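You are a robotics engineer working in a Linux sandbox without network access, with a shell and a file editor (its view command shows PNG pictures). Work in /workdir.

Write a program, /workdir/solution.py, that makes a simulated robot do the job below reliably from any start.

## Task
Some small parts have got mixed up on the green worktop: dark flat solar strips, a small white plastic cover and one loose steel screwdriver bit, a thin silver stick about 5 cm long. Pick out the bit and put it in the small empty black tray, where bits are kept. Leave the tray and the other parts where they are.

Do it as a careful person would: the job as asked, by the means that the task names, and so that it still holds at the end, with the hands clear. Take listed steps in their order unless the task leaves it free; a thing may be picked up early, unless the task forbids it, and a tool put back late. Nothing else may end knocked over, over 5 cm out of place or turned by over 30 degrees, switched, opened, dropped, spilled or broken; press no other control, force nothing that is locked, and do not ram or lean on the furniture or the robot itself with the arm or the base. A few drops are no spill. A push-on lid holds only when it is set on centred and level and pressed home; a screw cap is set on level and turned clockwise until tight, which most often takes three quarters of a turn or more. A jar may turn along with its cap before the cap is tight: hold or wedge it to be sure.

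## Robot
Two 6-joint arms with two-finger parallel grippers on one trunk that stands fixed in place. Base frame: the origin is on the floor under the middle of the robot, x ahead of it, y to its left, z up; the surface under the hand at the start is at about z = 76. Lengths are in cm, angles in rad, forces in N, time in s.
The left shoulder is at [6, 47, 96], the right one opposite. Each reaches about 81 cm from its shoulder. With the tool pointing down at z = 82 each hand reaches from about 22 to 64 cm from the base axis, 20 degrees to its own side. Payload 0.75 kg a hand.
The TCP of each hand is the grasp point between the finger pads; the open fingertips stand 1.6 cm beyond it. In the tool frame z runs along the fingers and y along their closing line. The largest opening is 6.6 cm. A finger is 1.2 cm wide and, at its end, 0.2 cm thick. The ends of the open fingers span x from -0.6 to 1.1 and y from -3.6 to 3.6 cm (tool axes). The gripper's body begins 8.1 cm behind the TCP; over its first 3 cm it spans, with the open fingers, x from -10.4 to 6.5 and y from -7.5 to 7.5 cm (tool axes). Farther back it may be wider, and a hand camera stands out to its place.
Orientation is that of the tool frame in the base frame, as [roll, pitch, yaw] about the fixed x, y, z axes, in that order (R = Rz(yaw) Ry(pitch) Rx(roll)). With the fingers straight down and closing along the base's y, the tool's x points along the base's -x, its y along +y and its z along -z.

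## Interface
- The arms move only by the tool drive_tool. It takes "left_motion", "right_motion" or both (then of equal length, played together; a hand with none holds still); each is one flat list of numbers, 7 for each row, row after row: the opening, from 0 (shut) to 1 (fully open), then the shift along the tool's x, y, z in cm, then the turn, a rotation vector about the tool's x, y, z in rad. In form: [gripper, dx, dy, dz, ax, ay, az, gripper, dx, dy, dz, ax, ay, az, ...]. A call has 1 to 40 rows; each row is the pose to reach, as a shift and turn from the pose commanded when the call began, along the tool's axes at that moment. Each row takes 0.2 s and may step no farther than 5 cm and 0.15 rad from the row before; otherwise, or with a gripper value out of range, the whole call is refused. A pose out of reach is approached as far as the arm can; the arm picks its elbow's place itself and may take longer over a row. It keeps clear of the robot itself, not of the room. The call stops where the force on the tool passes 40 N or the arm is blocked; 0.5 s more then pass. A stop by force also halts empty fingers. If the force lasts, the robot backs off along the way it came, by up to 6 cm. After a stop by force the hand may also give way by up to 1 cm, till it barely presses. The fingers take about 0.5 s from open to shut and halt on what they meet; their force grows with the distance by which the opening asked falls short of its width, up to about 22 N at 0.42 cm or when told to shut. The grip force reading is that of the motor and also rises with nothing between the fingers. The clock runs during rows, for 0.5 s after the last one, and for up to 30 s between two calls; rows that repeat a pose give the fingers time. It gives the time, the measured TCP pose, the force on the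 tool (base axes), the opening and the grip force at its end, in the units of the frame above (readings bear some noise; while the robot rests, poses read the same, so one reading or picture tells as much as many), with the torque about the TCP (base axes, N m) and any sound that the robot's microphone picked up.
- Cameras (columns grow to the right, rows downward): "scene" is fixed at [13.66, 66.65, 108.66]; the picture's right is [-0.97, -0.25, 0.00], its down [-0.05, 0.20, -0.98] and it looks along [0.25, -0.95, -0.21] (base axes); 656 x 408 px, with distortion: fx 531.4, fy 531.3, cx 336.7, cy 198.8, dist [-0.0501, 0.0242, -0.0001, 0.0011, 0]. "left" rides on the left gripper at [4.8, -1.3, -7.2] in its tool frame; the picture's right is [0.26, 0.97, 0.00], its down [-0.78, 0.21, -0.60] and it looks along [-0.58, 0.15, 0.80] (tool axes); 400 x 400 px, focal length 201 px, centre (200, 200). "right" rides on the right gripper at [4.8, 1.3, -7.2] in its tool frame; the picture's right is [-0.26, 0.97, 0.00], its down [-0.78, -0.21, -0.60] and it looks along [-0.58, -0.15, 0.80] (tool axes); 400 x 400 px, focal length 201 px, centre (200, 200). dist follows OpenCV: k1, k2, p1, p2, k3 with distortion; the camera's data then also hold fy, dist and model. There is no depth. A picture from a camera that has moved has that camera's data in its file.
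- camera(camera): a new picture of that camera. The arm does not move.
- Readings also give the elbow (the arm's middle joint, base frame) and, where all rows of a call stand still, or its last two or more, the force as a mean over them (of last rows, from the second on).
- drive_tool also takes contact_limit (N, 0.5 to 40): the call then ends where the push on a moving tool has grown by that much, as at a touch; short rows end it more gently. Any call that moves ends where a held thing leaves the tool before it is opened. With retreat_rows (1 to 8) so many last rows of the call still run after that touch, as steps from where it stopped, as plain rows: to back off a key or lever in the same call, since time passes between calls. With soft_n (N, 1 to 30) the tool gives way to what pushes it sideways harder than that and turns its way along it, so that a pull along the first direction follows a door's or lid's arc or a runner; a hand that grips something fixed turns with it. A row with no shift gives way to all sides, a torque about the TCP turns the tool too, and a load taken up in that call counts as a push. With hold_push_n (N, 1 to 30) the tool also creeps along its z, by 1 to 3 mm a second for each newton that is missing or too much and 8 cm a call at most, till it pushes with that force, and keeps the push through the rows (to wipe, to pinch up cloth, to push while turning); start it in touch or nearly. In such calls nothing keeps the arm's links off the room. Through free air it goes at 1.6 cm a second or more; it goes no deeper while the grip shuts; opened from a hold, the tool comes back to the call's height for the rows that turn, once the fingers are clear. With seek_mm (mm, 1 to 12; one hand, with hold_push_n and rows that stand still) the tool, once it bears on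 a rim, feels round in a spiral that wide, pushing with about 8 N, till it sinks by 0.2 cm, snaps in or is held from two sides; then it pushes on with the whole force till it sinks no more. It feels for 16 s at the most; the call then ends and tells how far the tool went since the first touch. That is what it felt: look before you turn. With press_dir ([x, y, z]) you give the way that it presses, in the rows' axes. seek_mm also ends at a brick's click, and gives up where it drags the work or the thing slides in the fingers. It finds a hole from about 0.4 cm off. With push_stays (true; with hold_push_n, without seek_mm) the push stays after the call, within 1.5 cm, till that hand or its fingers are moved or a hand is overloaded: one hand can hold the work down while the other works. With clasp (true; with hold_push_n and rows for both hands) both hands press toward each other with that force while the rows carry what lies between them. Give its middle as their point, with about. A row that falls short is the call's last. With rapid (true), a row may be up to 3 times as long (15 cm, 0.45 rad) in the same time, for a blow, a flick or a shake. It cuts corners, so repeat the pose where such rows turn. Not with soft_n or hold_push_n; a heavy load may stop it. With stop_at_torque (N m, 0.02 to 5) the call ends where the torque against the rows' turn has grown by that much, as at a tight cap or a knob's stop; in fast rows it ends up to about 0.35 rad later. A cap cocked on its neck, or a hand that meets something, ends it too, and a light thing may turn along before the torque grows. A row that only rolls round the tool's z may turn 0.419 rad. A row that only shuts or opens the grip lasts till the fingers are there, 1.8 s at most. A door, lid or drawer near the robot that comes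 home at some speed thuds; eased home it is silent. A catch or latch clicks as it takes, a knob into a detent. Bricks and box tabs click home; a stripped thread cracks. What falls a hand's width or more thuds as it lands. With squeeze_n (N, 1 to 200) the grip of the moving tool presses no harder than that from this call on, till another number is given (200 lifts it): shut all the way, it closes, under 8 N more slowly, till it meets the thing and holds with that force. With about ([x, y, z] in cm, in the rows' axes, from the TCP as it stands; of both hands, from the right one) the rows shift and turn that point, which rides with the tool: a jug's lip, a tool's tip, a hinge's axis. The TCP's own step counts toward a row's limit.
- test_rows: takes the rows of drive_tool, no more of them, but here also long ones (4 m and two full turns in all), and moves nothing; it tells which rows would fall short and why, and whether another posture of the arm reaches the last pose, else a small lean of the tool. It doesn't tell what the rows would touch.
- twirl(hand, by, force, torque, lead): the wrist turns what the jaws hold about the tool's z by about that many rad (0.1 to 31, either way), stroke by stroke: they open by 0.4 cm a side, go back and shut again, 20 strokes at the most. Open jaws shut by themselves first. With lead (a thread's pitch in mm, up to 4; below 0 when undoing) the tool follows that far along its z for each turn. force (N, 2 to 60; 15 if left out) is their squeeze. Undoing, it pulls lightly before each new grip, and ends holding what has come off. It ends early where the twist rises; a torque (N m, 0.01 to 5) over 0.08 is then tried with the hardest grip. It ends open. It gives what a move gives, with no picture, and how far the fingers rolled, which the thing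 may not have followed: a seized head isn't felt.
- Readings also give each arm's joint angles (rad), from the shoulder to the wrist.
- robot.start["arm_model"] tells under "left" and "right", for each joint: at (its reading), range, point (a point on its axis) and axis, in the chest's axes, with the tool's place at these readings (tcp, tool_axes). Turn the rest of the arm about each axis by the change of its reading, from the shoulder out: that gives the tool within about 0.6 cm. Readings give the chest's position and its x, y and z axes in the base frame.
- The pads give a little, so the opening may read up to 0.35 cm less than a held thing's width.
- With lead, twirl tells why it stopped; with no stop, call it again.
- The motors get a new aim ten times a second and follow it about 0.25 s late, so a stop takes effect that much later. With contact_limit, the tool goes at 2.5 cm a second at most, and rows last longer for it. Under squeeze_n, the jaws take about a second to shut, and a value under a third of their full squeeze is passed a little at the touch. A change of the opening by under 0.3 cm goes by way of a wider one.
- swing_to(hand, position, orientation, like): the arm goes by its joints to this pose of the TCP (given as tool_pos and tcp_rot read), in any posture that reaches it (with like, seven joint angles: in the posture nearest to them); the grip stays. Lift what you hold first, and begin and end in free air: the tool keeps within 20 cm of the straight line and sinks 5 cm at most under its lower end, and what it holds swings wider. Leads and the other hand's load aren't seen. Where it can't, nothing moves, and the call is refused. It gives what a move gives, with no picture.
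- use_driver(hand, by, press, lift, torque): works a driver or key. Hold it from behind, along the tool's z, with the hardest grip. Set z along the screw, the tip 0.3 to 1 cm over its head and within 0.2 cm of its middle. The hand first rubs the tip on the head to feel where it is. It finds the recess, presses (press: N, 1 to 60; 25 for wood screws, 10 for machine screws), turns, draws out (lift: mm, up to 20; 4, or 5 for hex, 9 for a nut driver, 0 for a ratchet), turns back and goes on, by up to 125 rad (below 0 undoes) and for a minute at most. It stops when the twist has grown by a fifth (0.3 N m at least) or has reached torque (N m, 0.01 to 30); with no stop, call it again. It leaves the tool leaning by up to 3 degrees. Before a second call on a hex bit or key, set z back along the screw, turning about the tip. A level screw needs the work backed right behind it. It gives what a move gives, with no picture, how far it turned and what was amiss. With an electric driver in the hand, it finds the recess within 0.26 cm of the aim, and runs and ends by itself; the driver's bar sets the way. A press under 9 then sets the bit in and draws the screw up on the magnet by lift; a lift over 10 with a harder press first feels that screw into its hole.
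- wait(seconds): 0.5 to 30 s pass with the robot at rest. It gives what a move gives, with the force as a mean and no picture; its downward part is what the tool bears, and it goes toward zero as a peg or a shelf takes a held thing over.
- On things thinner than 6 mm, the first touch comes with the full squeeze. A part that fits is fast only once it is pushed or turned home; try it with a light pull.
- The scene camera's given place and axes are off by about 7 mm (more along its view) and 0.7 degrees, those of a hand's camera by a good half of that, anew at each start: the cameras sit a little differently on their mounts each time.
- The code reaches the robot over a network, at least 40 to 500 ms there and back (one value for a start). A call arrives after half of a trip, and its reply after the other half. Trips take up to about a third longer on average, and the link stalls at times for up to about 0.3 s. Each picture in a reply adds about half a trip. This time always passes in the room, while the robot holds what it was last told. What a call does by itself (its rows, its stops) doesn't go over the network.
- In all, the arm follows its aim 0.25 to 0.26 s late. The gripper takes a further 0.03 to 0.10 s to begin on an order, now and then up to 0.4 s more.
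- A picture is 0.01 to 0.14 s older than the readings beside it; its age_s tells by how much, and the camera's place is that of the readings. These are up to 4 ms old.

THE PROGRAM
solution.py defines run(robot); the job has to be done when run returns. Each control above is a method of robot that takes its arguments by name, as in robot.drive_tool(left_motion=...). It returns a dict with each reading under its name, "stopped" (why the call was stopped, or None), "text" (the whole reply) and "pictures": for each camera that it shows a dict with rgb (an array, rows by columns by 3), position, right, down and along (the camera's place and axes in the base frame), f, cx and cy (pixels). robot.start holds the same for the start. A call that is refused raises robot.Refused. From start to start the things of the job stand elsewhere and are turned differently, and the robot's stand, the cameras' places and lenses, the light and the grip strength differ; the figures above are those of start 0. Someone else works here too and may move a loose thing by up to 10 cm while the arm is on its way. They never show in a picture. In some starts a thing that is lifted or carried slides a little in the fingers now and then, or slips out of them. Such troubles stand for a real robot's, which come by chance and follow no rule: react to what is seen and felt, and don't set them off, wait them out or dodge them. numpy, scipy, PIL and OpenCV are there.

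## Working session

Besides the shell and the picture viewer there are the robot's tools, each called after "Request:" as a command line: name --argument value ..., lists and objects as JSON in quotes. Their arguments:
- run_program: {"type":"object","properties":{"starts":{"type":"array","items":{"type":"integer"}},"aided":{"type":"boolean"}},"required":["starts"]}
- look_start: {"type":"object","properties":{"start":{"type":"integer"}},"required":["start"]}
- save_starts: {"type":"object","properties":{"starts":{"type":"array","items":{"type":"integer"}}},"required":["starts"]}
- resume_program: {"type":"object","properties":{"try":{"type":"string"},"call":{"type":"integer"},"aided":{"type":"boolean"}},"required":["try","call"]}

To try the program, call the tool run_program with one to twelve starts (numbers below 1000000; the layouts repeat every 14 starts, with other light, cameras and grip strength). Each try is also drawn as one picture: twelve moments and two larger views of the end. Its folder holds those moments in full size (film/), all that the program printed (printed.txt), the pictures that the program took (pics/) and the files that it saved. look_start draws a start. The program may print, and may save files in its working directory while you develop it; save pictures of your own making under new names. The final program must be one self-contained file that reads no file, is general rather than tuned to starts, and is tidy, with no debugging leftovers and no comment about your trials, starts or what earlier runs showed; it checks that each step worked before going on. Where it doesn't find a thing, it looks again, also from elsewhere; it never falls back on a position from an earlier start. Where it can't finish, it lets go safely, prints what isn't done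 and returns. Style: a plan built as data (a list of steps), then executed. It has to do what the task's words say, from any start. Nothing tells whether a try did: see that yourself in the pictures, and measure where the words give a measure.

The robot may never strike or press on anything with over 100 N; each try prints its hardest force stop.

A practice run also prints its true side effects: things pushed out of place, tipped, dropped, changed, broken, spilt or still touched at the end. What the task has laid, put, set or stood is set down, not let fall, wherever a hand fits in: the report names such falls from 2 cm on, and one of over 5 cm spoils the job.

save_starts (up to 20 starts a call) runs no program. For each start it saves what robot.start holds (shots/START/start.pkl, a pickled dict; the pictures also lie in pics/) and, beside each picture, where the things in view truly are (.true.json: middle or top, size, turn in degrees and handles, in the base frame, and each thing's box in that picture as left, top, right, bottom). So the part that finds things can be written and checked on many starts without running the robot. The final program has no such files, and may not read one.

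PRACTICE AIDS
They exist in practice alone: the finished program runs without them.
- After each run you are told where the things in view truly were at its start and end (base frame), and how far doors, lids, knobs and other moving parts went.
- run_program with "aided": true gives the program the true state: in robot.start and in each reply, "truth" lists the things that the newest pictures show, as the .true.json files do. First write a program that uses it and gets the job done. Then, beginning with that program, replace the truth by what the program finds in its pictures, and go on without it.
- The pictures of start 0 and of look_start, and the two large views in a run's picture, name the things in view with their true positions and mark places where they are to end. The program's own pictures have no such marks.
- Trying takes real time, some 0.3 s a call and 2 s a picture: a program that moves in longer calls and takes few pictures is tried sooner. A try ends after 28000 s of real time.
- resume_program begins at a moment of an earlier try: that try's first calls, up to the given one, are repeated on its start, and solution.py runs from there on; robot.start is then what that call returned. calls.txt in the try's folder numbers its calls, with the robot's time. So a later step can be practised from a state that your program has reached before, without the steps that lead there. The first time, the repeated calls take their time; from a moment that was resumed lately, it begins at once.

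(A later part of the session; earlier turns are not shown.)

View /workdir/runs/027_start106/film.png

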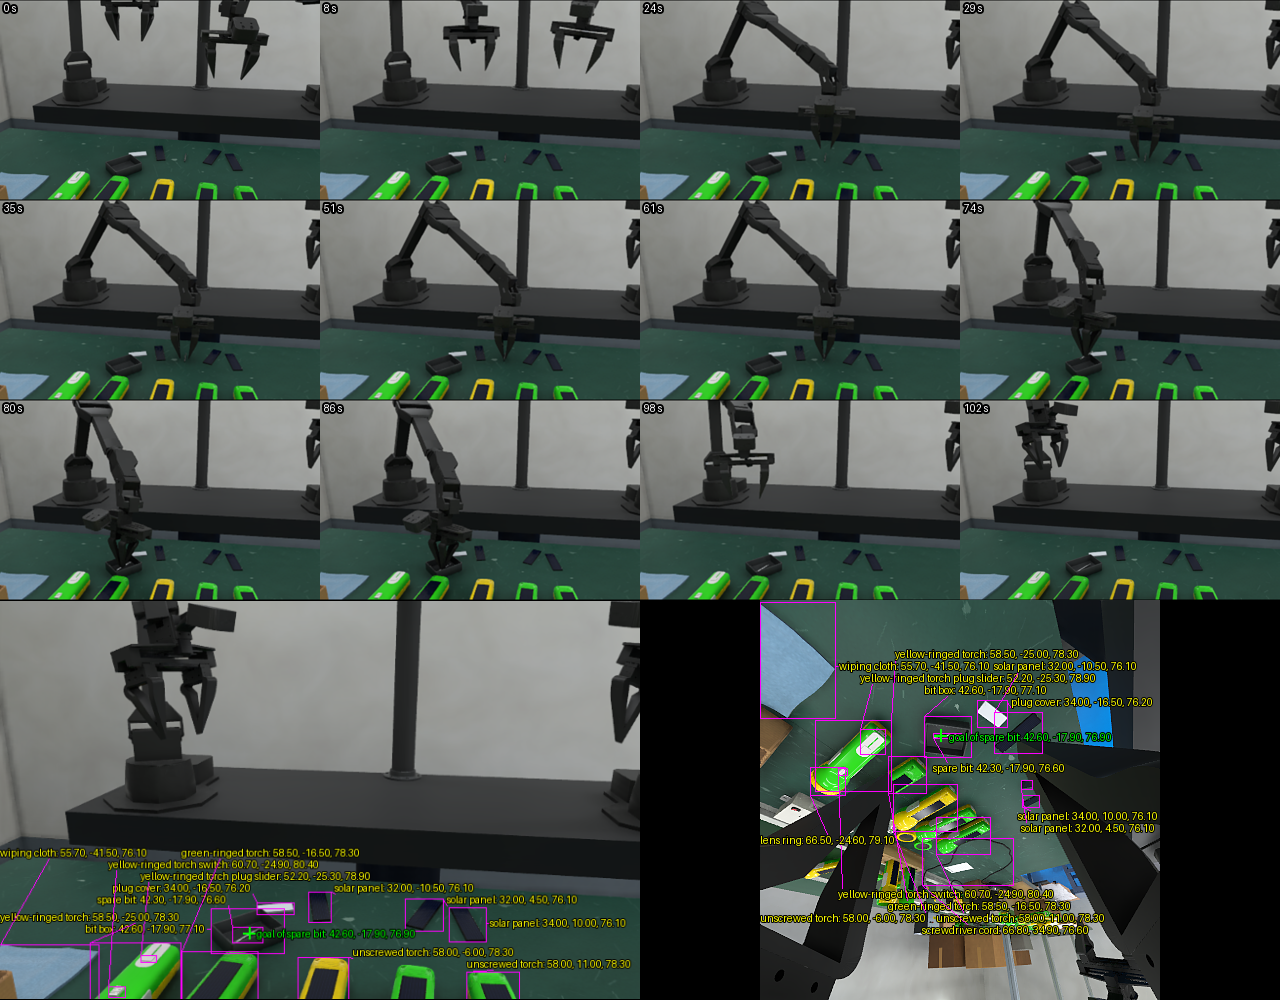

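Request:
run_program --starts '[112,113,5003,20011,77777,123456,314159,424242,600001,987654]'

```text
start 112: the program ran to its end; ended at 71 s after 45 calls; force stops 0; side effects: none; picture: runs/028_start112/film.png
truly, at the start (base frame, cm): spare bit middle [38.5, 2.0, 76.2], turned -90.0 degrees; bit box middle [46.3, 6.8, 77.1], turned 109.0 degrees; solar panel middle [37.0, -5.5, 76.1], turned 15.0 degrees; plug cover middle [39.0, -11.5, 76.2], turned -70.0 degrees; solar panel middle [37.0, 9.5, 76.1], turned -20.0 degrees; solar panel middle [39.0, 15.0, 76.1], turned 10.0 degrees; yellow-ringed torch plug slider middle [57.2, -20.3, 78.9], slid to 0.0 (shut 0.0, open 1.6); green-ringed torch middle [63.5, -11.5, 78.3], turned -92.0 degrees; unscrewed torch middle [63.0, -1.0, 78.3], turned -89.0 degrees; unscrewed torch middle [63.0, 16.0, 78.3], turned -86.0 degrees; yellow-ringed torch middle [63.5, -20.0, 78.3], turned 93.0 degrees; unscrewed torch middle [63.0, 7.5, 78.3], turned -94.0 degrees; lens ring middle [71.5, -11.7, 79.1], turned -92.0 degrees; lens ring middle [71.5, -19.6, 79.1], turned 93.0 degrees; wiping cloth middle [60.8, -36.5, 76.1], its own corners [[53.8, -29.9, 76.1], [54.6, -42.5, 76.3], [67.0, -42.8, 76.4], [66.4, -30.2, 76.2]], 100% lying open
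truly, at the end (base frame, cm): spare bit middle [46.1, 6.7, 76.6], turned 37.0 degrees; bit box middle [46.4, 6.7, 77.1], turned 109.0 degrees; solar panel middle [39.0, 15.0, 76.1], turned 10.0 degrees; plug cover middle [39.0, -11.5, 76.2], turned -70.0 degrees; solar panel middle [37.0, 9.5, 76.1], turned -20.0 degrees; yellow-ringed torch plug slider middle [57.2, -20.3, 78.9], slid to 0.0 (shut 0.0, open 1.6); solar panel middle [37.0, -5.5, 76.1], turned 15.0 degrees; wiping cloth middle [60.8, -36.5, 76.1], its own corners [[53.8, -29.9, 76.1], [54.6, -42.5, 76.3], [67.0, -42.8, 76.4], [66.4, -30.2, 76.2]], 100% lying open; yellow-ringed torch middle [63.5, -20.0, 78.3], turned 93.0 degrees; unscrewed torch middle [63.0, 16.0, 78.3], turned -86.0 degrees; green-ringed torch middle [63.5, -11.5, 78.3], turned -92.0 degrees; unscrewed torch middle [63.0, 7.5, 78.3], turned -94.0 degrees; lens ring middle [71.5, -19.6, 79.1], turned 93.0 degrees
truly, parts that move: yellow-ringed torch plug slider slides from 0 (shut) to 16 (open) mm: 0 at the start, 0 to 0 on the way, 0 at the end; torch plug slider slides from 0 (shut) to 16 (open) mm: 0 at the start, 0 to 0 on the way, 0 at the end
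Done: the bit lies in the tray.

start 113: the program ran to its end; ended at 81 s after 45 calls; force stops 0; side effects: none; picture: runs/028_start113/film.png
truly, at the start (base frame, cm): spare bit middle [33.5, 2.0, 76.2], turned -90.0 degrees; bit box middle [41.7, 0.9, 77.1], turned -8.0 degrees; plug cover middle [34.0, -11.5, 76.2], turned -70.0 degrees; solar panel middle [32.0, -5.5, 76.1], turned 15.0 degrees; solar panel middle [32.0, 9.5, 76.1], turned -20.0 degrees; solar panel middle [34.0, 15.0, 76.1], turned 10.0 degrees; yellow-ringed torch plug slider middle [52.2, -20.3, 78.9], slid to 0.0 (shut 0.0, open 1.6); green-ringed torch middle [58.5, -11.5, 78.3], turned -92.0 degrees; unscrewed torch middle [58.0, -1.0, 78.3], turned -89.0 degrees; yellow-ringed torch middle [58.5, -20.0, 78.3], turned 93.0 degrees; unscrewed torch middle [58.0, 7.5, 78.3], turned -94.0 degrees; unscrewed torch middle [58.0, 16.0, 78.3], turned -86.0 degrees; yellow-ringed torch switch middle [60.7, -19.9, 80.4], slid to -0.0 (shut 0.0, open 0.5); lens ring middle [66.5, -11.7, 79.1], turned -92.0 degrees; lens ring middle [66.5, -19.6, 79.1], turned 93.0 degrees; wiping cloth middle [55.8, -36.5, 76.1], its own corners [[48.7, -29.9, 76.1], [49.6, -42.5, 76.3], [62.0, -42.8, 76.4], [61.3, -30.2, 76.2]], 100% lying open
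truly, at the end (base frame, cm): spare bit middle [41.6, 0.6, 76.6], turned -115.0 degrees; bit box middle [41.7, 0.8, 77.1], turned -8.0 degrees; solar panel middle [34.0, 15.0, 76.1], turned 10.0 degrees; yellow-ringed torch plug slider middle [52.2, -20.3, 78.9], slid to 0.0 (shut 0.0, open 1.6); plug cover middle [34.0, -11.5, 76.2], turned -70.0 degrees; solar panel middle [32.0, 9.5, 76.1], turned -20.0 degrees; wiping cloth middle [55.8, -36.5, 76.1], its own corners [[48.7, -29.9, 76.1], [49.6, -42.5, 76.3], [62.0, -42.8, 76.4], [61.3, -30.2, 76.2]], 100% lying open; yellow-ringed torch middle [58.5, -20.0, 78.3], turned 93.0 degrees; solar panel middle [32.0, -5.5, 76.1], turned 15.0 degrees; yellow-ringed torch switch middle [60.7, -19.9, 80.4], slid to -0.0 (shut 0.0, open 0.5); unscrewed torch middle [58.0, 16.0, 78.3], turned -86.0 degrees; green-ringed torch middle [58.5, -11.5, 78.3], turned -92.0 degrees; unscrewed torch middle [58.0, 7.5, 78.3], turned -94.0 degrees; lens ring middle [66.5, -19.6, 79.1], turned 93.0 degrees; unscrewed torch middle [58.0, -1.0, 78.3], turned -89.0 degrees; lens ring middle [66.5, -11.7, 79.1], turned -92.0 degrees
truly, parts that move: yellow-ringed torch plug slider slides from 0 (shut) to 16 (open) mm: 0 at the start, 0 to 0 on the way, 0 at the end; yellow-ringed torch switch slides from 0 (shut) to 5 (open) mm: -0 at the start, -0 to -0 on the way, -0 at the end
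Done: the bit lies in the tray.

start 5003: the program ran to its end; ended at 80 s after 44 calls; force stops 0; side effects: none; picture: runs/028_start5003/film.png
truly, at the start (base frame, cm): spare bit middle [38.5, -3.0, 76.2], turned -90.0 degrees; bit box middle [47.1, -3.0, 77.1], turned -127.0 degrees; solar panel middle [37.0, -10.5, 76.1], turned 15.0 degrees; plug cover middle [39.0, -16.5, 76.2], turned -70.0 degrees; solar panel middle [37.0, 4.5, 76.1], turned -20.0 degrees; solar panel middle [39.0, 10.0, 76.1], turned 10.0 degrees; yellow-ringed torch plug slider middle [57.2, -25.3, 78.9], slid to 0.0 (shut 0.0, open 1.6); green-ringed torch middle [63.5, -16.5, 78.3], turned -92.0 degrees; unscrewed torch middle [63.0, -6.0, 78.3], turned -89.0 degrees; yellow-ringed torch middle [63.5, -25.0, 78.3], turned 93.0 degrees; yellow-ringed torch switch middle [65.7, -24.9, 80.4], slid to -0.0 (shut 0.0, open 0.5); unscrewed torch middle [63.0, 2.5, 78.3], turned -94.0 degrees; unscrewed torch middle [63.0, 11.0, 78.3], turned -86.0 degrees
truly, at the end (base frame, cm): spare bit middle [49.0, -7.7, 76.6], turned -55.0 degrees; bit box middle [48.9, -7.9, 77.1], turned -127.0 degrees; plug cover middle [39.0, -16.5, 76.2], turned -70.0 degrees; solar panel middle [39.0, 10.0, 76.1], turned 10.0 degrees; solar panel middle [37.0, -10.5, 76.1], turned 15.0 degrees; yellow-ringed torch plug slider middle [57.2, -25.3, 78.9], slid to 0.0 (shut 0.0, open 1.6); solar panel middle [37.0, 4.5, 76.1], turned -20.0 degrees; yellow-ringed torch middle [63.5, -25.0, 78.3], turned 93.0 degrees; yellow-ringed torch switch middle [65.7, -24.9, 80.4], slid to -0.0 (shut 0.0, open 0.5); green-ringed torch middle [63.5, -16.5, 78.3], turned -92.0 degrees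; wiping cloth middle [60.7, -41.5, 76.1], its own corners [[53.7, -34.9, 76.1], [54.6, -47.5, 76.3], [67.0, -47.8, 76.4], [66.3, -35.2, 76.2]], 100% lying open; unscrewed torch middle [63.0, 11.0, 78.3], turned -86.0 degrees; unscrewed torch middle [63.0, -6.0, 78.3], turned -89.0 degrees; lens ring middle [71.5, -24.6, 79.1], turned 93.0 degrees; unscrewed torch middle [63.0, 2.5, 78.3], turned -94.0 degrees
truly, parts that move: yellow-ringed torch plug slider slides from 0 (shut) to 16 (open) mm: 0 at the start, 0 to 0 on the way, 0 at the end; yellow-ringed torch switch slides from 0 (shut) to 5 (open) mm: -0 at the start, -0 to -0 on the way, -0 at the end; green-ringed torch plug slider slides from 0 (shut) to 16 (open) mm: 0 at the start, 0 to 0 on the way, 0 at the end
carry: the tray has been moved
Done: the bit lies in the tray.

start 20011: the program ran to its end; ended at 71 s after 43 calls; force stops 0; side effects: none; picture: runs/028_start20011/film.png
truly, at the start (base frame, cm): spare bit middle [38.5, -3.0, 76.2], turned -90.0 degrees; bit box middle [47.1, -3.0, 77.1], turned -127.0 degrees; solar panel middle [39.0, 10.0, 76.1], turned 10.0 degrees; solar panel middle [37.0, 4.5, 76.1], turned -20.0 degrees; plug cover middle [39.0, -16.5, 76.2], turned -70.0 degrees; solar panel middle [37.0, -10.5, 76.1], turned 15.0 degrees; yellow-ringed torch plug slider middle [57.2, -25.3, 78.9], slid to 0.0 (shut 0.0, open 1.6); unscrewed torch middle [63.0, 11.0, 78.3], turned -86.0 degrees; yellow-ringed torch middle [63.5, -25.0, 78.3], turned 93.0 degrees; green-ringed torch middle [63.5, -16.5, 78.3], turned -92.0 degrees; yellow-ringed torch switch middle [65.7, -24.9, 80.4], slid to -0.0 (shut 0.0, open 0.5); unscrewed torch middle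 [63.0, 2.5, 78.3], turned -94.0 degrees; unscrewed torch middle [63.0, -6.0, 78.3], turned -89.0 degrees; wiping cloth middle [60.7, -41.5, 76.1], its own corners [[53.7, -34.9, 76.1], [54.6, -47.5, 76.3], [67.0, -47.8, 76.4], [66.3, -35.2, 76.2]], 100% lying open
truly, at the end (base frame, cm): spare bit middle [47.1, -3.0, 76.6], turned -54.0 degrees; bit box middle [47.2, -2.9, 77.1], turned -127.0 degrees; plug cover middle [39.0, -16.5, 76.2], turned -70.0 degrees; solar panel middle [39.0, 10.0, 76.1], turned 10.0 degrees; solar panel middle [37.0, -10.5, 76.1], turned 15.0 degrees; yellow-ringed torch plug slider middle [57.2, -25.3, 78.9], slid to 0.0 (shut 0.0, open 1.6); solar panel middle [37.0, 4.5, 76.1], turned -20.0 degrees; yellow-ringed torch middle [63.5, -25.0, 78.3], turned 93.0 degrees; yellow-ringed torch switch middle [65.7, -24.9, 80.4], slid to -0.0 (shut 0.0, open 0.5); green-ringed torch middle [63.5, -16.5, 78.3], turned -92.0 degrees; wiping cloth middle [60.7, -41.5, 76.1], its own corners [[53.7, -34.9, 76.1], [54.6, -47.5, 76.3], [67.0, -47.8, 76.4], [66.3, -35.2, 76.2]], 100% lying open; unscrewed torch middle [63.0, 11.0, 78.3], turned -86.0 degrees; unscrewed torch middle [63.0, -6.0, 78.3], turned -89.0 degrees; lens ring middle [71.5, -24.6, 79.1], turned 93.0 degrees; unscrewed torch middle [63.0, 2.5, 78.3], turned -94.0 degrees
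truly, parts that move: yellow-ringed torch plug slider slides from 0 (shut) to 16 (open) mm: 0 at the start, 0 to 0 on the way, 0 at the end; yellow-ringed torch switch slides from 0 (shut) to 5 (open) mm: -0 at the start, -0 to -0 on the way, -0 at the end
Done: the bit lies in the tray.

start 77777: the program ran to its end; ended at 75 s after 45 calls; force stops 0; side effects: none; picture: runs/028_start77777/film.png
truly, at the start (base frame, cm): spare bit middle [33.5, 2.0, 76.2], turned -90.0 degrees; bit box middle [43.4, 14.0, 77.1], turned -16.0 degrees; solar panel middle [32.0, -5.5, 76.1], turned 15.0 degrees; plug cover middle [34.0, -11.5, 76.2], turned -70.0 degrees; solar panel middle [32.0, 9.5, 76.1], turned -20.0 degrees; solar panel middle [34.0, 15.0, 76.1], turned 10.0 degrees; unscrewed torch middle [58.0, -1.0, 78.3], turned -89.0 degrees; yellow-ringed torch plug slider middle [52.2, -20.3, 78.9], slid to 0.0 (shut 0.0, open 1.6); green-ringed torch middle [58.5, -11.5, 78.3], turned -92.0 degrees; unscrewed torch middle [58.0, 7.5, 78.3], turned -94.0 degrees; unscrewed torch middle [58.0, 16.0, 78.3], turned -86.0 degrees; yellow-ringed torch middle [58.5, -20.0, 78.3], turned 93.0 degrees; lens ring middle [66.5, -11.7, 79.1], turned -92.0 degrees; screwdriver cord middle [66.8, 39.9, 76.6]; lens ring middle [66.5, -19.6, 79.1], turned 93.0 degrees; reflector middle [71.2, -3.7, 77.3], turned 68.0 degrees
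truly, at the end (base frame, cm): spare bit middle [43.4, 14.3, 76.6], turned -90.0 degrees; bit box middle [43.4, 14.0, 77.1], turned -16.0 degrees; solar panel middle [34.0, 15.0, 76.1], turned 10.0 degrees; yellow-ringed torch plug slider middle [52.2, -20.3, 78.9], slid to 0.0 (shut 0.0, open 1.6); plug cover middle [34.0, -11.5, 76.2], turned -70.0 degrees; solar panel middle [32.0, 9.5, 76.1], turned -20.0 degrees; solar panel middle [32.0, -5.5, 76.1], turned 15.0 degrees; wiping cloth middle [55.8, -36.5, 76.1], its own corners [[48.8, -29.9, 76.1], [49.6, -42.5, 76.3], [62.0, -42.8, 76.4], [61.4, -30.2, 76.2]], 100% lying open; yellow-ringed torch middle [58.5, -20.0, 78.3], turned 93.0 degrees; yellow-ringed torch switch middle [60.7, -19.9, 80.4], slid to -0.0 (shut 0.0, open 0.5); unscrewed torch middle [58.0, 16.0, 78.3], turned -86.0 degrees; green-ringed torch middle [58.5, -11.5, 78.3], turned -92.0 degrees; unscrewed torch middle [58.0, 7.5, 78.3], turned -94.0 degrees; lens ring middle [66.5, -19.6, 79.1], turned 93.0 degrees; unscrewed torch middle [58.0, -1.0, 78.3], turned -89.0 degrees; lens ring middle [66.5, -11.7, 79.1], turned -92.0 degrees
truly, parts that move: yellow-ringed torch plug slider slides from 0 (shut) to 16 (open) mm: 0 at the start, 0 to 0 on the way, 0 at the end; yellow-ringed torch switch slides from 0 (shut) to 5 (open) mm: -0 at the start, -0 to -0 on the way, -0 at the end
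Done: the bit lies in the tray.

start 123456: the program ran to its end; ended at 76 s after 48 calls; force stops 0; side effects: none; picture: runs/028_start123456/film.png
truly, at the start (base frame, cm): spare bit middle [38.5, -3.0, 76.2], turned -90.0 degrees; bit box middle [48.0, -1.2, 77.1], turned -175.0 degrees; plug cover middle [39.0, -16.5, 76.2], turned -70.0 degrees; solar panel middle [37.0, -10.5, 76.1], turned 15.0 degrees; yellow-ringed torch plug slider middle [57.2, -25.3, 78.9], slid to 0.0 (shut 0.0, open 1.6); solar panel middle [39.0, 10.0, 76.1], turned 10.0 degrees; solar panel middle [37.0, 4.5, 76.1], turned -20.0 degrees; green-ringed torch middle [63.5, -16.5, 78.3], turned -92.0 degrees; yellow-ringed torch middle [63.5, -25.0, 78.3], turned 93.0 degrees; unscrewed torch middle [63.0, -6.0, 78.3], turned -89.0 degrees; wiping cloth middle [60.7, -41.5, 76.1], its own corners [[53.7, -34.9, 76.1], [54.6, -47.5, 76.3], [67.0, -47.8, 76.4], [66.3, -35.2, 76.2]], 100% lying open; unscrewed torch middle [63.0, 2.5, 78.3], turned -94.0 degrees; lens ring middle [71.5, -24.6, 79.1], turned 93.0 degrees; lens ring middle [71.5, -16.7, 79.1], turned -92.0 degrees
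truly, at the end (base frame, cm): spare bit middle [47.8, -0.7, 76.6], turned -68.0 degrees; bit box middle [48.1, -1.3, 77.1], turned -175.0 degrees; plug cover middle [39.0, -16.5, 76.2], turned -70.0 degrees; solar panel middle [39.0, 10.0, 76.1], turned 10.0 degrees; solar panel middle [37.0, -10.5, 76.1], turned 15.0 degrees; yellow-ringed torch plug slider middle [57.2, -25.3, 78.9], slid to 0.0 (shut 0.0, open 1.6); solar panel middle [37.0, 4.5, 76.1], turned -20.0 degrees; yellow-ringed torch middle [63.5, -25.0, 78.3], turned 93.0 degrees; yellow-ringed torch switch middle [65.7, -24.9, 80.4], slid to -0.0 (shut 0.0, open 0.5); green-ringed torch middle [63.5, -16.5, 78.3], turned -92.0 degrees; wiping cloth middle [60.7, -41.5, 76.1], its own corners [[53.7, -34.9, 76.1], [54.6, -47.5, 76.3], [67.0, -47.8, 76.4], [66.3, -35.2, 76.2]], 100% lying open; unscrewed torch middle [63.0, 11.0, 78.3], turned -86.0 degrees; unscrewed torch middle [63.0, -6.0, 78.3], turned -89.0 degrees; lens ring middle [71.5, -24.6, 79.1], turned 93.0 degrees
truly, parts that move: yellow-ringed torch plug slider slides from 0 (shut) to 16 (open) mm: 0 at the start, 0 to 0 on the way, 0 at the end; yellow-ringed torch switch slides from 0 (shut) to 5 (open) mm: -0 at the start, -0 to -0 on the way, -0 at the end
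Done: the bit lies in the tray.

start 314159: the program ran to its end; ended at 82 s after 47 calls; force stops 0; side effects: none; picture: runs/028_start314159/film.png
truly, at the start (base frame, cm): spare bit middle [38.5, 2.0, 76.2], turned -90.0 degrees; bit box middle [47.3, 5.9, 77.1], turned 92.0 degrees; solar panel middle [37.0, -5.5, 76.1], turned 15.0 degrees; plug cover middle [39.0, -11.5, 76.2], turned -70.0 degrees; solar panel middle [39.0, 15.0, 76.1], turned 10.0 degrees; solar panel middle [37.0, 9.5, 76.1], turned -20.0 degrees; green-ringed torch middle [63.5, -11.5, 78.3], turned -92.0 degrees; unscrewed torch middle [63.0, -1.0, 78.3], turned -89.0 degrees; yellow-ringed torch middle [63.5, -20.0, 78.3], turned 93.0 degrees; unscrewed torch middle [63.0, 7.5, 78.3], turned -94.0 degrees; unscrewed torch middle [63.0, 16.0, 78.3], turned -86.0 degrees; lens ring middle [71.5, -11.7, 79.1], turned -92.0 degrees
truly, at the end (base frame, cm): spare bit middle [47.7, 6.2, 76.6], turned 20.0 degrees; bit box middle [47.4, 6.0, 77.1], turned 92.0 degrees; solar panel middle [39.0, 15.0, 76.1], turned 10.0 degrees; plug cover middle [39.0, -11.5, 76.2], turned -70.0 degrees; solar panel middle [37.0, 9.5, 76.1], turned -20.0 degrees; yellow-ringed torch plug slider middle [57.2, -20.3, 78.9], slid to 0.0 (shut 0.0, open 1.6); solar panel middle [37.0, -5.5, 76.1], turned 15.0 degrees; wiping cloth middle [60.8, -36.5, 76.1], its own corners [[53.7, -29.9, 76.1], [54.6, -42.5, 76.3], [67.0, -42.8, 76.4], [66.3, -30.2, 76.2]], 100% lying open; yellow-ringed torch middle [63.5, -20.0, 78.3], turned 93.0 degrees; unscrewed torch middle [63.0, 16.0, 78.3], turned -86.0 degrees; green-ringed torch middle [63.5, -11.5, 78.3], turned -92.0 degrees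; unscrewed torch middle [63.0, 7.5, 78.3], turned -94.0 degrees; lens ring middle [71.5, -19.6, 79.1], turned 93.0 degrees
truly, parts that move: torch plug slider slides from 0 (shut) to 16 (open) mm: 0 at the start, 0 to 0 on the way, 0 at the end; yellow-ringed torch plug slider slides from 0 (shut) to 16 (open) mm: 0 at the start, 0 to 0 on the way, 0 at the end
Done: the bit lies in the tray.

start 424242: the program ran to its end; ended at 80 s after 49 calls; force stops 0; side effects: none; picture: runs/028_start424242/film.png
truly, at the start (base frame, cm): spare bit middle [38.5, 2.0, 76.2], turned -90.0 degrees; bit box middle [46.3, 6.8, 77.1], turned 109.0 degrees; solar panel middle [37.0, -5.5, 76.1], turned 15.0 degrees; plug cover middle [39.0, -11.5, 76.2], turned -70.0 degrees; solar panel middle [39.0, 15.0, 76.1], turned 10.0 degrees; solar panel middle [37.0, 9.5, 76.1], turned -20.0 degrees; yellow-ringed torch plug slider middle [57.2, -20.3, 78.9], slid to 0.0 (shut 0.0, open 1.6); unscrewed torch middle [63.0, 16.0, 78.3], turned -86.0 degrees; green-ringed torch middle [63.5, -11.5, 78.3], turned -92.0 degrees; unscrewed torch middle [63.0, 7.5, 78.3], turned -94.0 degrees; unscrewed torch middle [63.0, -1.0, 78.3], turned -89.0 degrees; yellow-ringed torch middle [63.5, -20.0, 78.3], turned 93.0 degrees; screwdriver cord middle [71.8, 39.9, 76.6]; lens ring middle [71.5, -11.7, 79.1], turned -92.0 degrees; lens ring middle [71.5, -19.6, 79.1], turned 93.0 degrees; wiping cloth middle [60.8, -36.5, 76.1], its own corners [[53.7, -29.9, 76.1], [54.6, -42.5, 76.3], [67.0, -42.8, 76.4], [66.3, -30.2, 76.2]], 100% lying open
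truly, at the end (base frame, cm): spare bit middle [46.3, 7.2, 76.6], turned -144.0 degrees; bit box middle [46.3, 6.7, 77.1], turned 109.0 degrees; solar panel middle [39.0, 15.0, 76.1], turned 10.0 degrees; plug cover middle [39.0, -11.5, 76.2], turned -70.0 degrees; solar panel middle [37.0, 9.5, 76.1], turned -20.0 degrees; yellow-ringed torch plug slider middle [57.2, -20.3, 78.9], slid to 0.0 (shut 0.0, open 1.6); solar panel middle [37.0, -5.5, 76.1], turned 15.0 degrees; wiping cloth middle [60.8, -36.5, 76.1], its own corners [[53.7, -29.9, 76.1], [54.6, -42.5, 76.3], [67.0, -42.8, 76.4], [66.3, -30.2, 76.2]], 100% lying open; yellow-ringed torch middle [63.5, -20.0, 78.3], turned 93.0 degrees; unscrewed torch middle [63.0, 16.0, 78.3], turned -86.0 degrees; green-ringed torch middle [63.5, -11.5, 78.3], turned -92.0 degrees; unscrewed torch middle [63.0, 7.5, 78.3], turned -94.0 degrees; lens ring middle [71.5, -19.6, 79.1], turned 93.0 degrees
truly, parts that move: yellow-ringed torch plug slider slides from 0 (shut) to 16 (open) mm: 0 at the start, 0 to 0 on the way, 0 at the end; yellow-ringed torch switch slides from 0 (shut) to 5 (open) mm: -0 at the start, -0 to -0 on the way, -0 at the end; torch plug slider slides from 0 (shut) to 16 (open) mm: 0 at the start, 0 to 0 on the way, 0 at the end
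Done: the bit lies in the tray.

start 600001: the program ran to its end; ended at 80 s after 46 calls; force stops 0; side effects: none; picture: runs/028_start600001/film.png
truly, at the start (base frame, cm): spare bit middle [38.5, 7.0, 76.2], turned -90.0 degrees; bit box middle [48.4, 14.7, 77.1], turned 9.0 degrees; solar panel middle [37.0, -0.5, 76.1], turned 15.0 degrees; plug cover middle [39.0, -6.5, 76.2], turned -70.0 degrees; solar panel middle [37.0, 14.5, 76.1], turned -20.0 degrees; solar panel middle [39.0, 20.0, 76.1], turned 10.0 degrees; yellow-ringed torch plug slider middle [57.2, -15.3, 78.9], slid to 0.0 (shut 0.0, open 1.6); unscrewed torch middle [63.0, 4.0, 78.3], turned -89.0 degrees; green-ringed torch middle [63.5, -6.5, 78.3], turned -92.0 degrees; unscrewed torch middle [63.0, 12.5, 78.3], turned -94.0 degrees; yellow-ringed torch middle [63.5, -15.0, 78.3], turned 93.0 degrees; unscrewed torch middle [63.0, 21.0, 78.3], turned -86.0 degrees; lens ring middle [71.5, -6.7, 79.1], turned -92.0 degrees; lens ring middle [71.5, -14.6, 79.1], turned 93.0 degrees; wiping cloth middle [60.8, -31.5, 76.1], its own corners [[53.7, -24.9, 76.1], [54.6, -37.5, 76.3], [67.0, -37.8, 76.4], [66.3, -25.2, 76.2]], 100% lying open
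truly, at the end (base frame, cm): spare bit middle [48.4, 14.8, 76.6], turned -98.0 degrees; bit box middle [48.5, 14.6, 77.1], turned 9.0 degrees; solar panel middle [39.0, 20.0, 76.1], turned 10.0 degrees; solar panel middle [37.0, 14.5, 76.1], turned -20.0 degrees; plug cover middle [39.0, -6.5, 76.2], turned -70.0 degrees; yellow-ringed torch plug slider middle [57.2, -15.3, 78.9], slid to 0.0 (shut 0.0, open 1.6); wiping cloth middle [60.8, -31.5, 76.1], its own corners [[53.7, -24.9, 76.1], [54.6, -37.5, 76.3], [67.0, -37.8, 76.4], [66.3, -25.2, 76.2]], 100% lying open; solar panel middle [37.0, -0.5, 76.1], turned 15.0 degrees; unscrewed torch middle [63.0, 21.0, 78.3], turned -86.0 degrees; yellow-ringed torch middle [63.5, -15.0, 78.3], turned 93.0 degrees; unscrewed torch middle [63.0, 12.5, 78.3], turned -94.0 degrees; green-ringed torch middle [63.5, -6.5, 78.3], turned -92.0 degrees; unscrewed torch middle [63.0, 4.0, 78.3], turned -89.0 degrees
truly, parts that move: yellow-ringed torch plug slider slides from 0 (shut) to 16 (open) mm: 0 at the start, 0 to 0 on the way, 0 at the end
Done: the bit lies in the tray.

start 987654: the program ran to its end; ended at 83 s after 52 calls; force stops 0; side effects: none; picture: runs/028_start987654/film.png
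truly, at the start (base frame, cm): spare bit middle [33.5, -3.0, 76.2], turned -90.0 degrees; bit box middle [43.0, 0.7, 77.1], turned -178.0 degrees; solar panel middle [34.0, 10.0, 76.1], turned 10.0 degrees; solar panel middle [32.0, 4.5, 76.1], turned -20.0 degrees; solar panel middle [32.0, -10.5, 76.1], turned 15.0 degrees; unscrewed torch middle [58.0, 11.0, 78.3], turned -86.0 degrees; unscrewed torch middle [58.0, 2.5, 78.3], turned -94.0 degrees; plug cover middle [34.0, -16.5, 76.2], turned -70.0 degrees; unscrewed torch middle [58.0, -6.0, 78.3], turned -89.0 degrees; yellow-ringed torch plug slider middle [52.2, -25.3, 78.9], slid to 0.0 (shut 0.0, open 1.6); green-ringed torch middle [58.5, -16.5, 78.3], turned -92.0 degrees; yellow-ringed torch middle [58.5, -25.0, 78.3], turned 93.0 degrees; yellow-ringed torch switch middle [60.7, -24.9, 80.4], slid to -0.0 (shut 0.0, open 0.5)
truly, at the end (base frame, cm): spare bit middle [43.3, 1.0, 76.6], turned 109.0 degrees; bit box middle [43.0, 0.8, 77.1], turned -177.0 degrees; plug cover middle [34.0, -16.5, 76.2], turned -70.0 degrees; yellow-ringed torch plug slider middle [52.2, -25.3, 78.9], slid to 0.0 (shut 0.0, open 1.6); solar panel middle [34.0, 10.0, 76.1], turned 10.0 degrees; solar panel middle [32.0, -10.5, 76.1], turned 15.0 degrees; yellow-ringed torch middle [58.5, -25.0, 78.3], turned 93.0 degrees; solar panel middle [32.0, 4.5, 76.1], turned -20.0 degrees; yellow-ringed torch switch middle [60.7, -24.9, 80.4], slid to -0.0 (shut 0.0, open 0.5); green-ringed torch middle [58.5, -16.5, 78.3], turned -92.0 degrees; unscrewed torch middle [58.0, 11.0, 78.3], turned -86.0 degrees; wiping cloth middle [55.7, -41.5, 76.1], its own corners [[48.7, -34.9, 76.1], [49.6, -47.5, 76.3], [62.0, -47.8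, 76.4], [61.3, -35.2, 76.2]], 100% lying open; unscrewed torch middle [58.0, -6.0, 78.3], turned -89.0 degrees; lens ring middle [66.5, -24.6, 79.1], turned 93.0 degrees; screwdriver cord middle [66.8, 34.9, 76.6]; unscrewed torch middle [58.0, 2.5, 78.3], turned -94.0 degrees
truly, parts that move: yellow-ringed torch plug slider slides from 0 (shut) to 16 (open) mm: 0 at the start, 0 to 0 on the way, 0 at the end; yellow-ringed torch switch slides from 0 (shut) to 5 (open) mm: -0 at the start, -0 to -0 on the way, -0 at the end
Done: the bit lies in the tray.
```

```bash
cd /workdir && md5sum solution.py && wc -l solution.py && python3 -m py_compile solution.py && echo compiled && grep -nE "open\(|pickle|truth|imread|imwrite|np\.load|np\.save" solution.py; grep -niE "start [0-9]|trial|earlier run|debug" solution.py; ls -d runs/027* runs/028* | wc -l; ls -dt runs/* | head -3
```

```text
72eb374e3dab9c3a50243ba09a32acd8  solution.py
929 solution.py
compiled
356:    trials = np.array(list(product(range(-5, 6), range(-5, 6), range(-3, 4), range(-2, 3))))
366:        shifts = np.tensordot(trials, ((moved - pixels) * normals).sum(axis=-1), 1)
368:        poses = pose + step * trials @ ways
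22
runs/028_start5003
runs/028_start20011
runs/028_start314159
```

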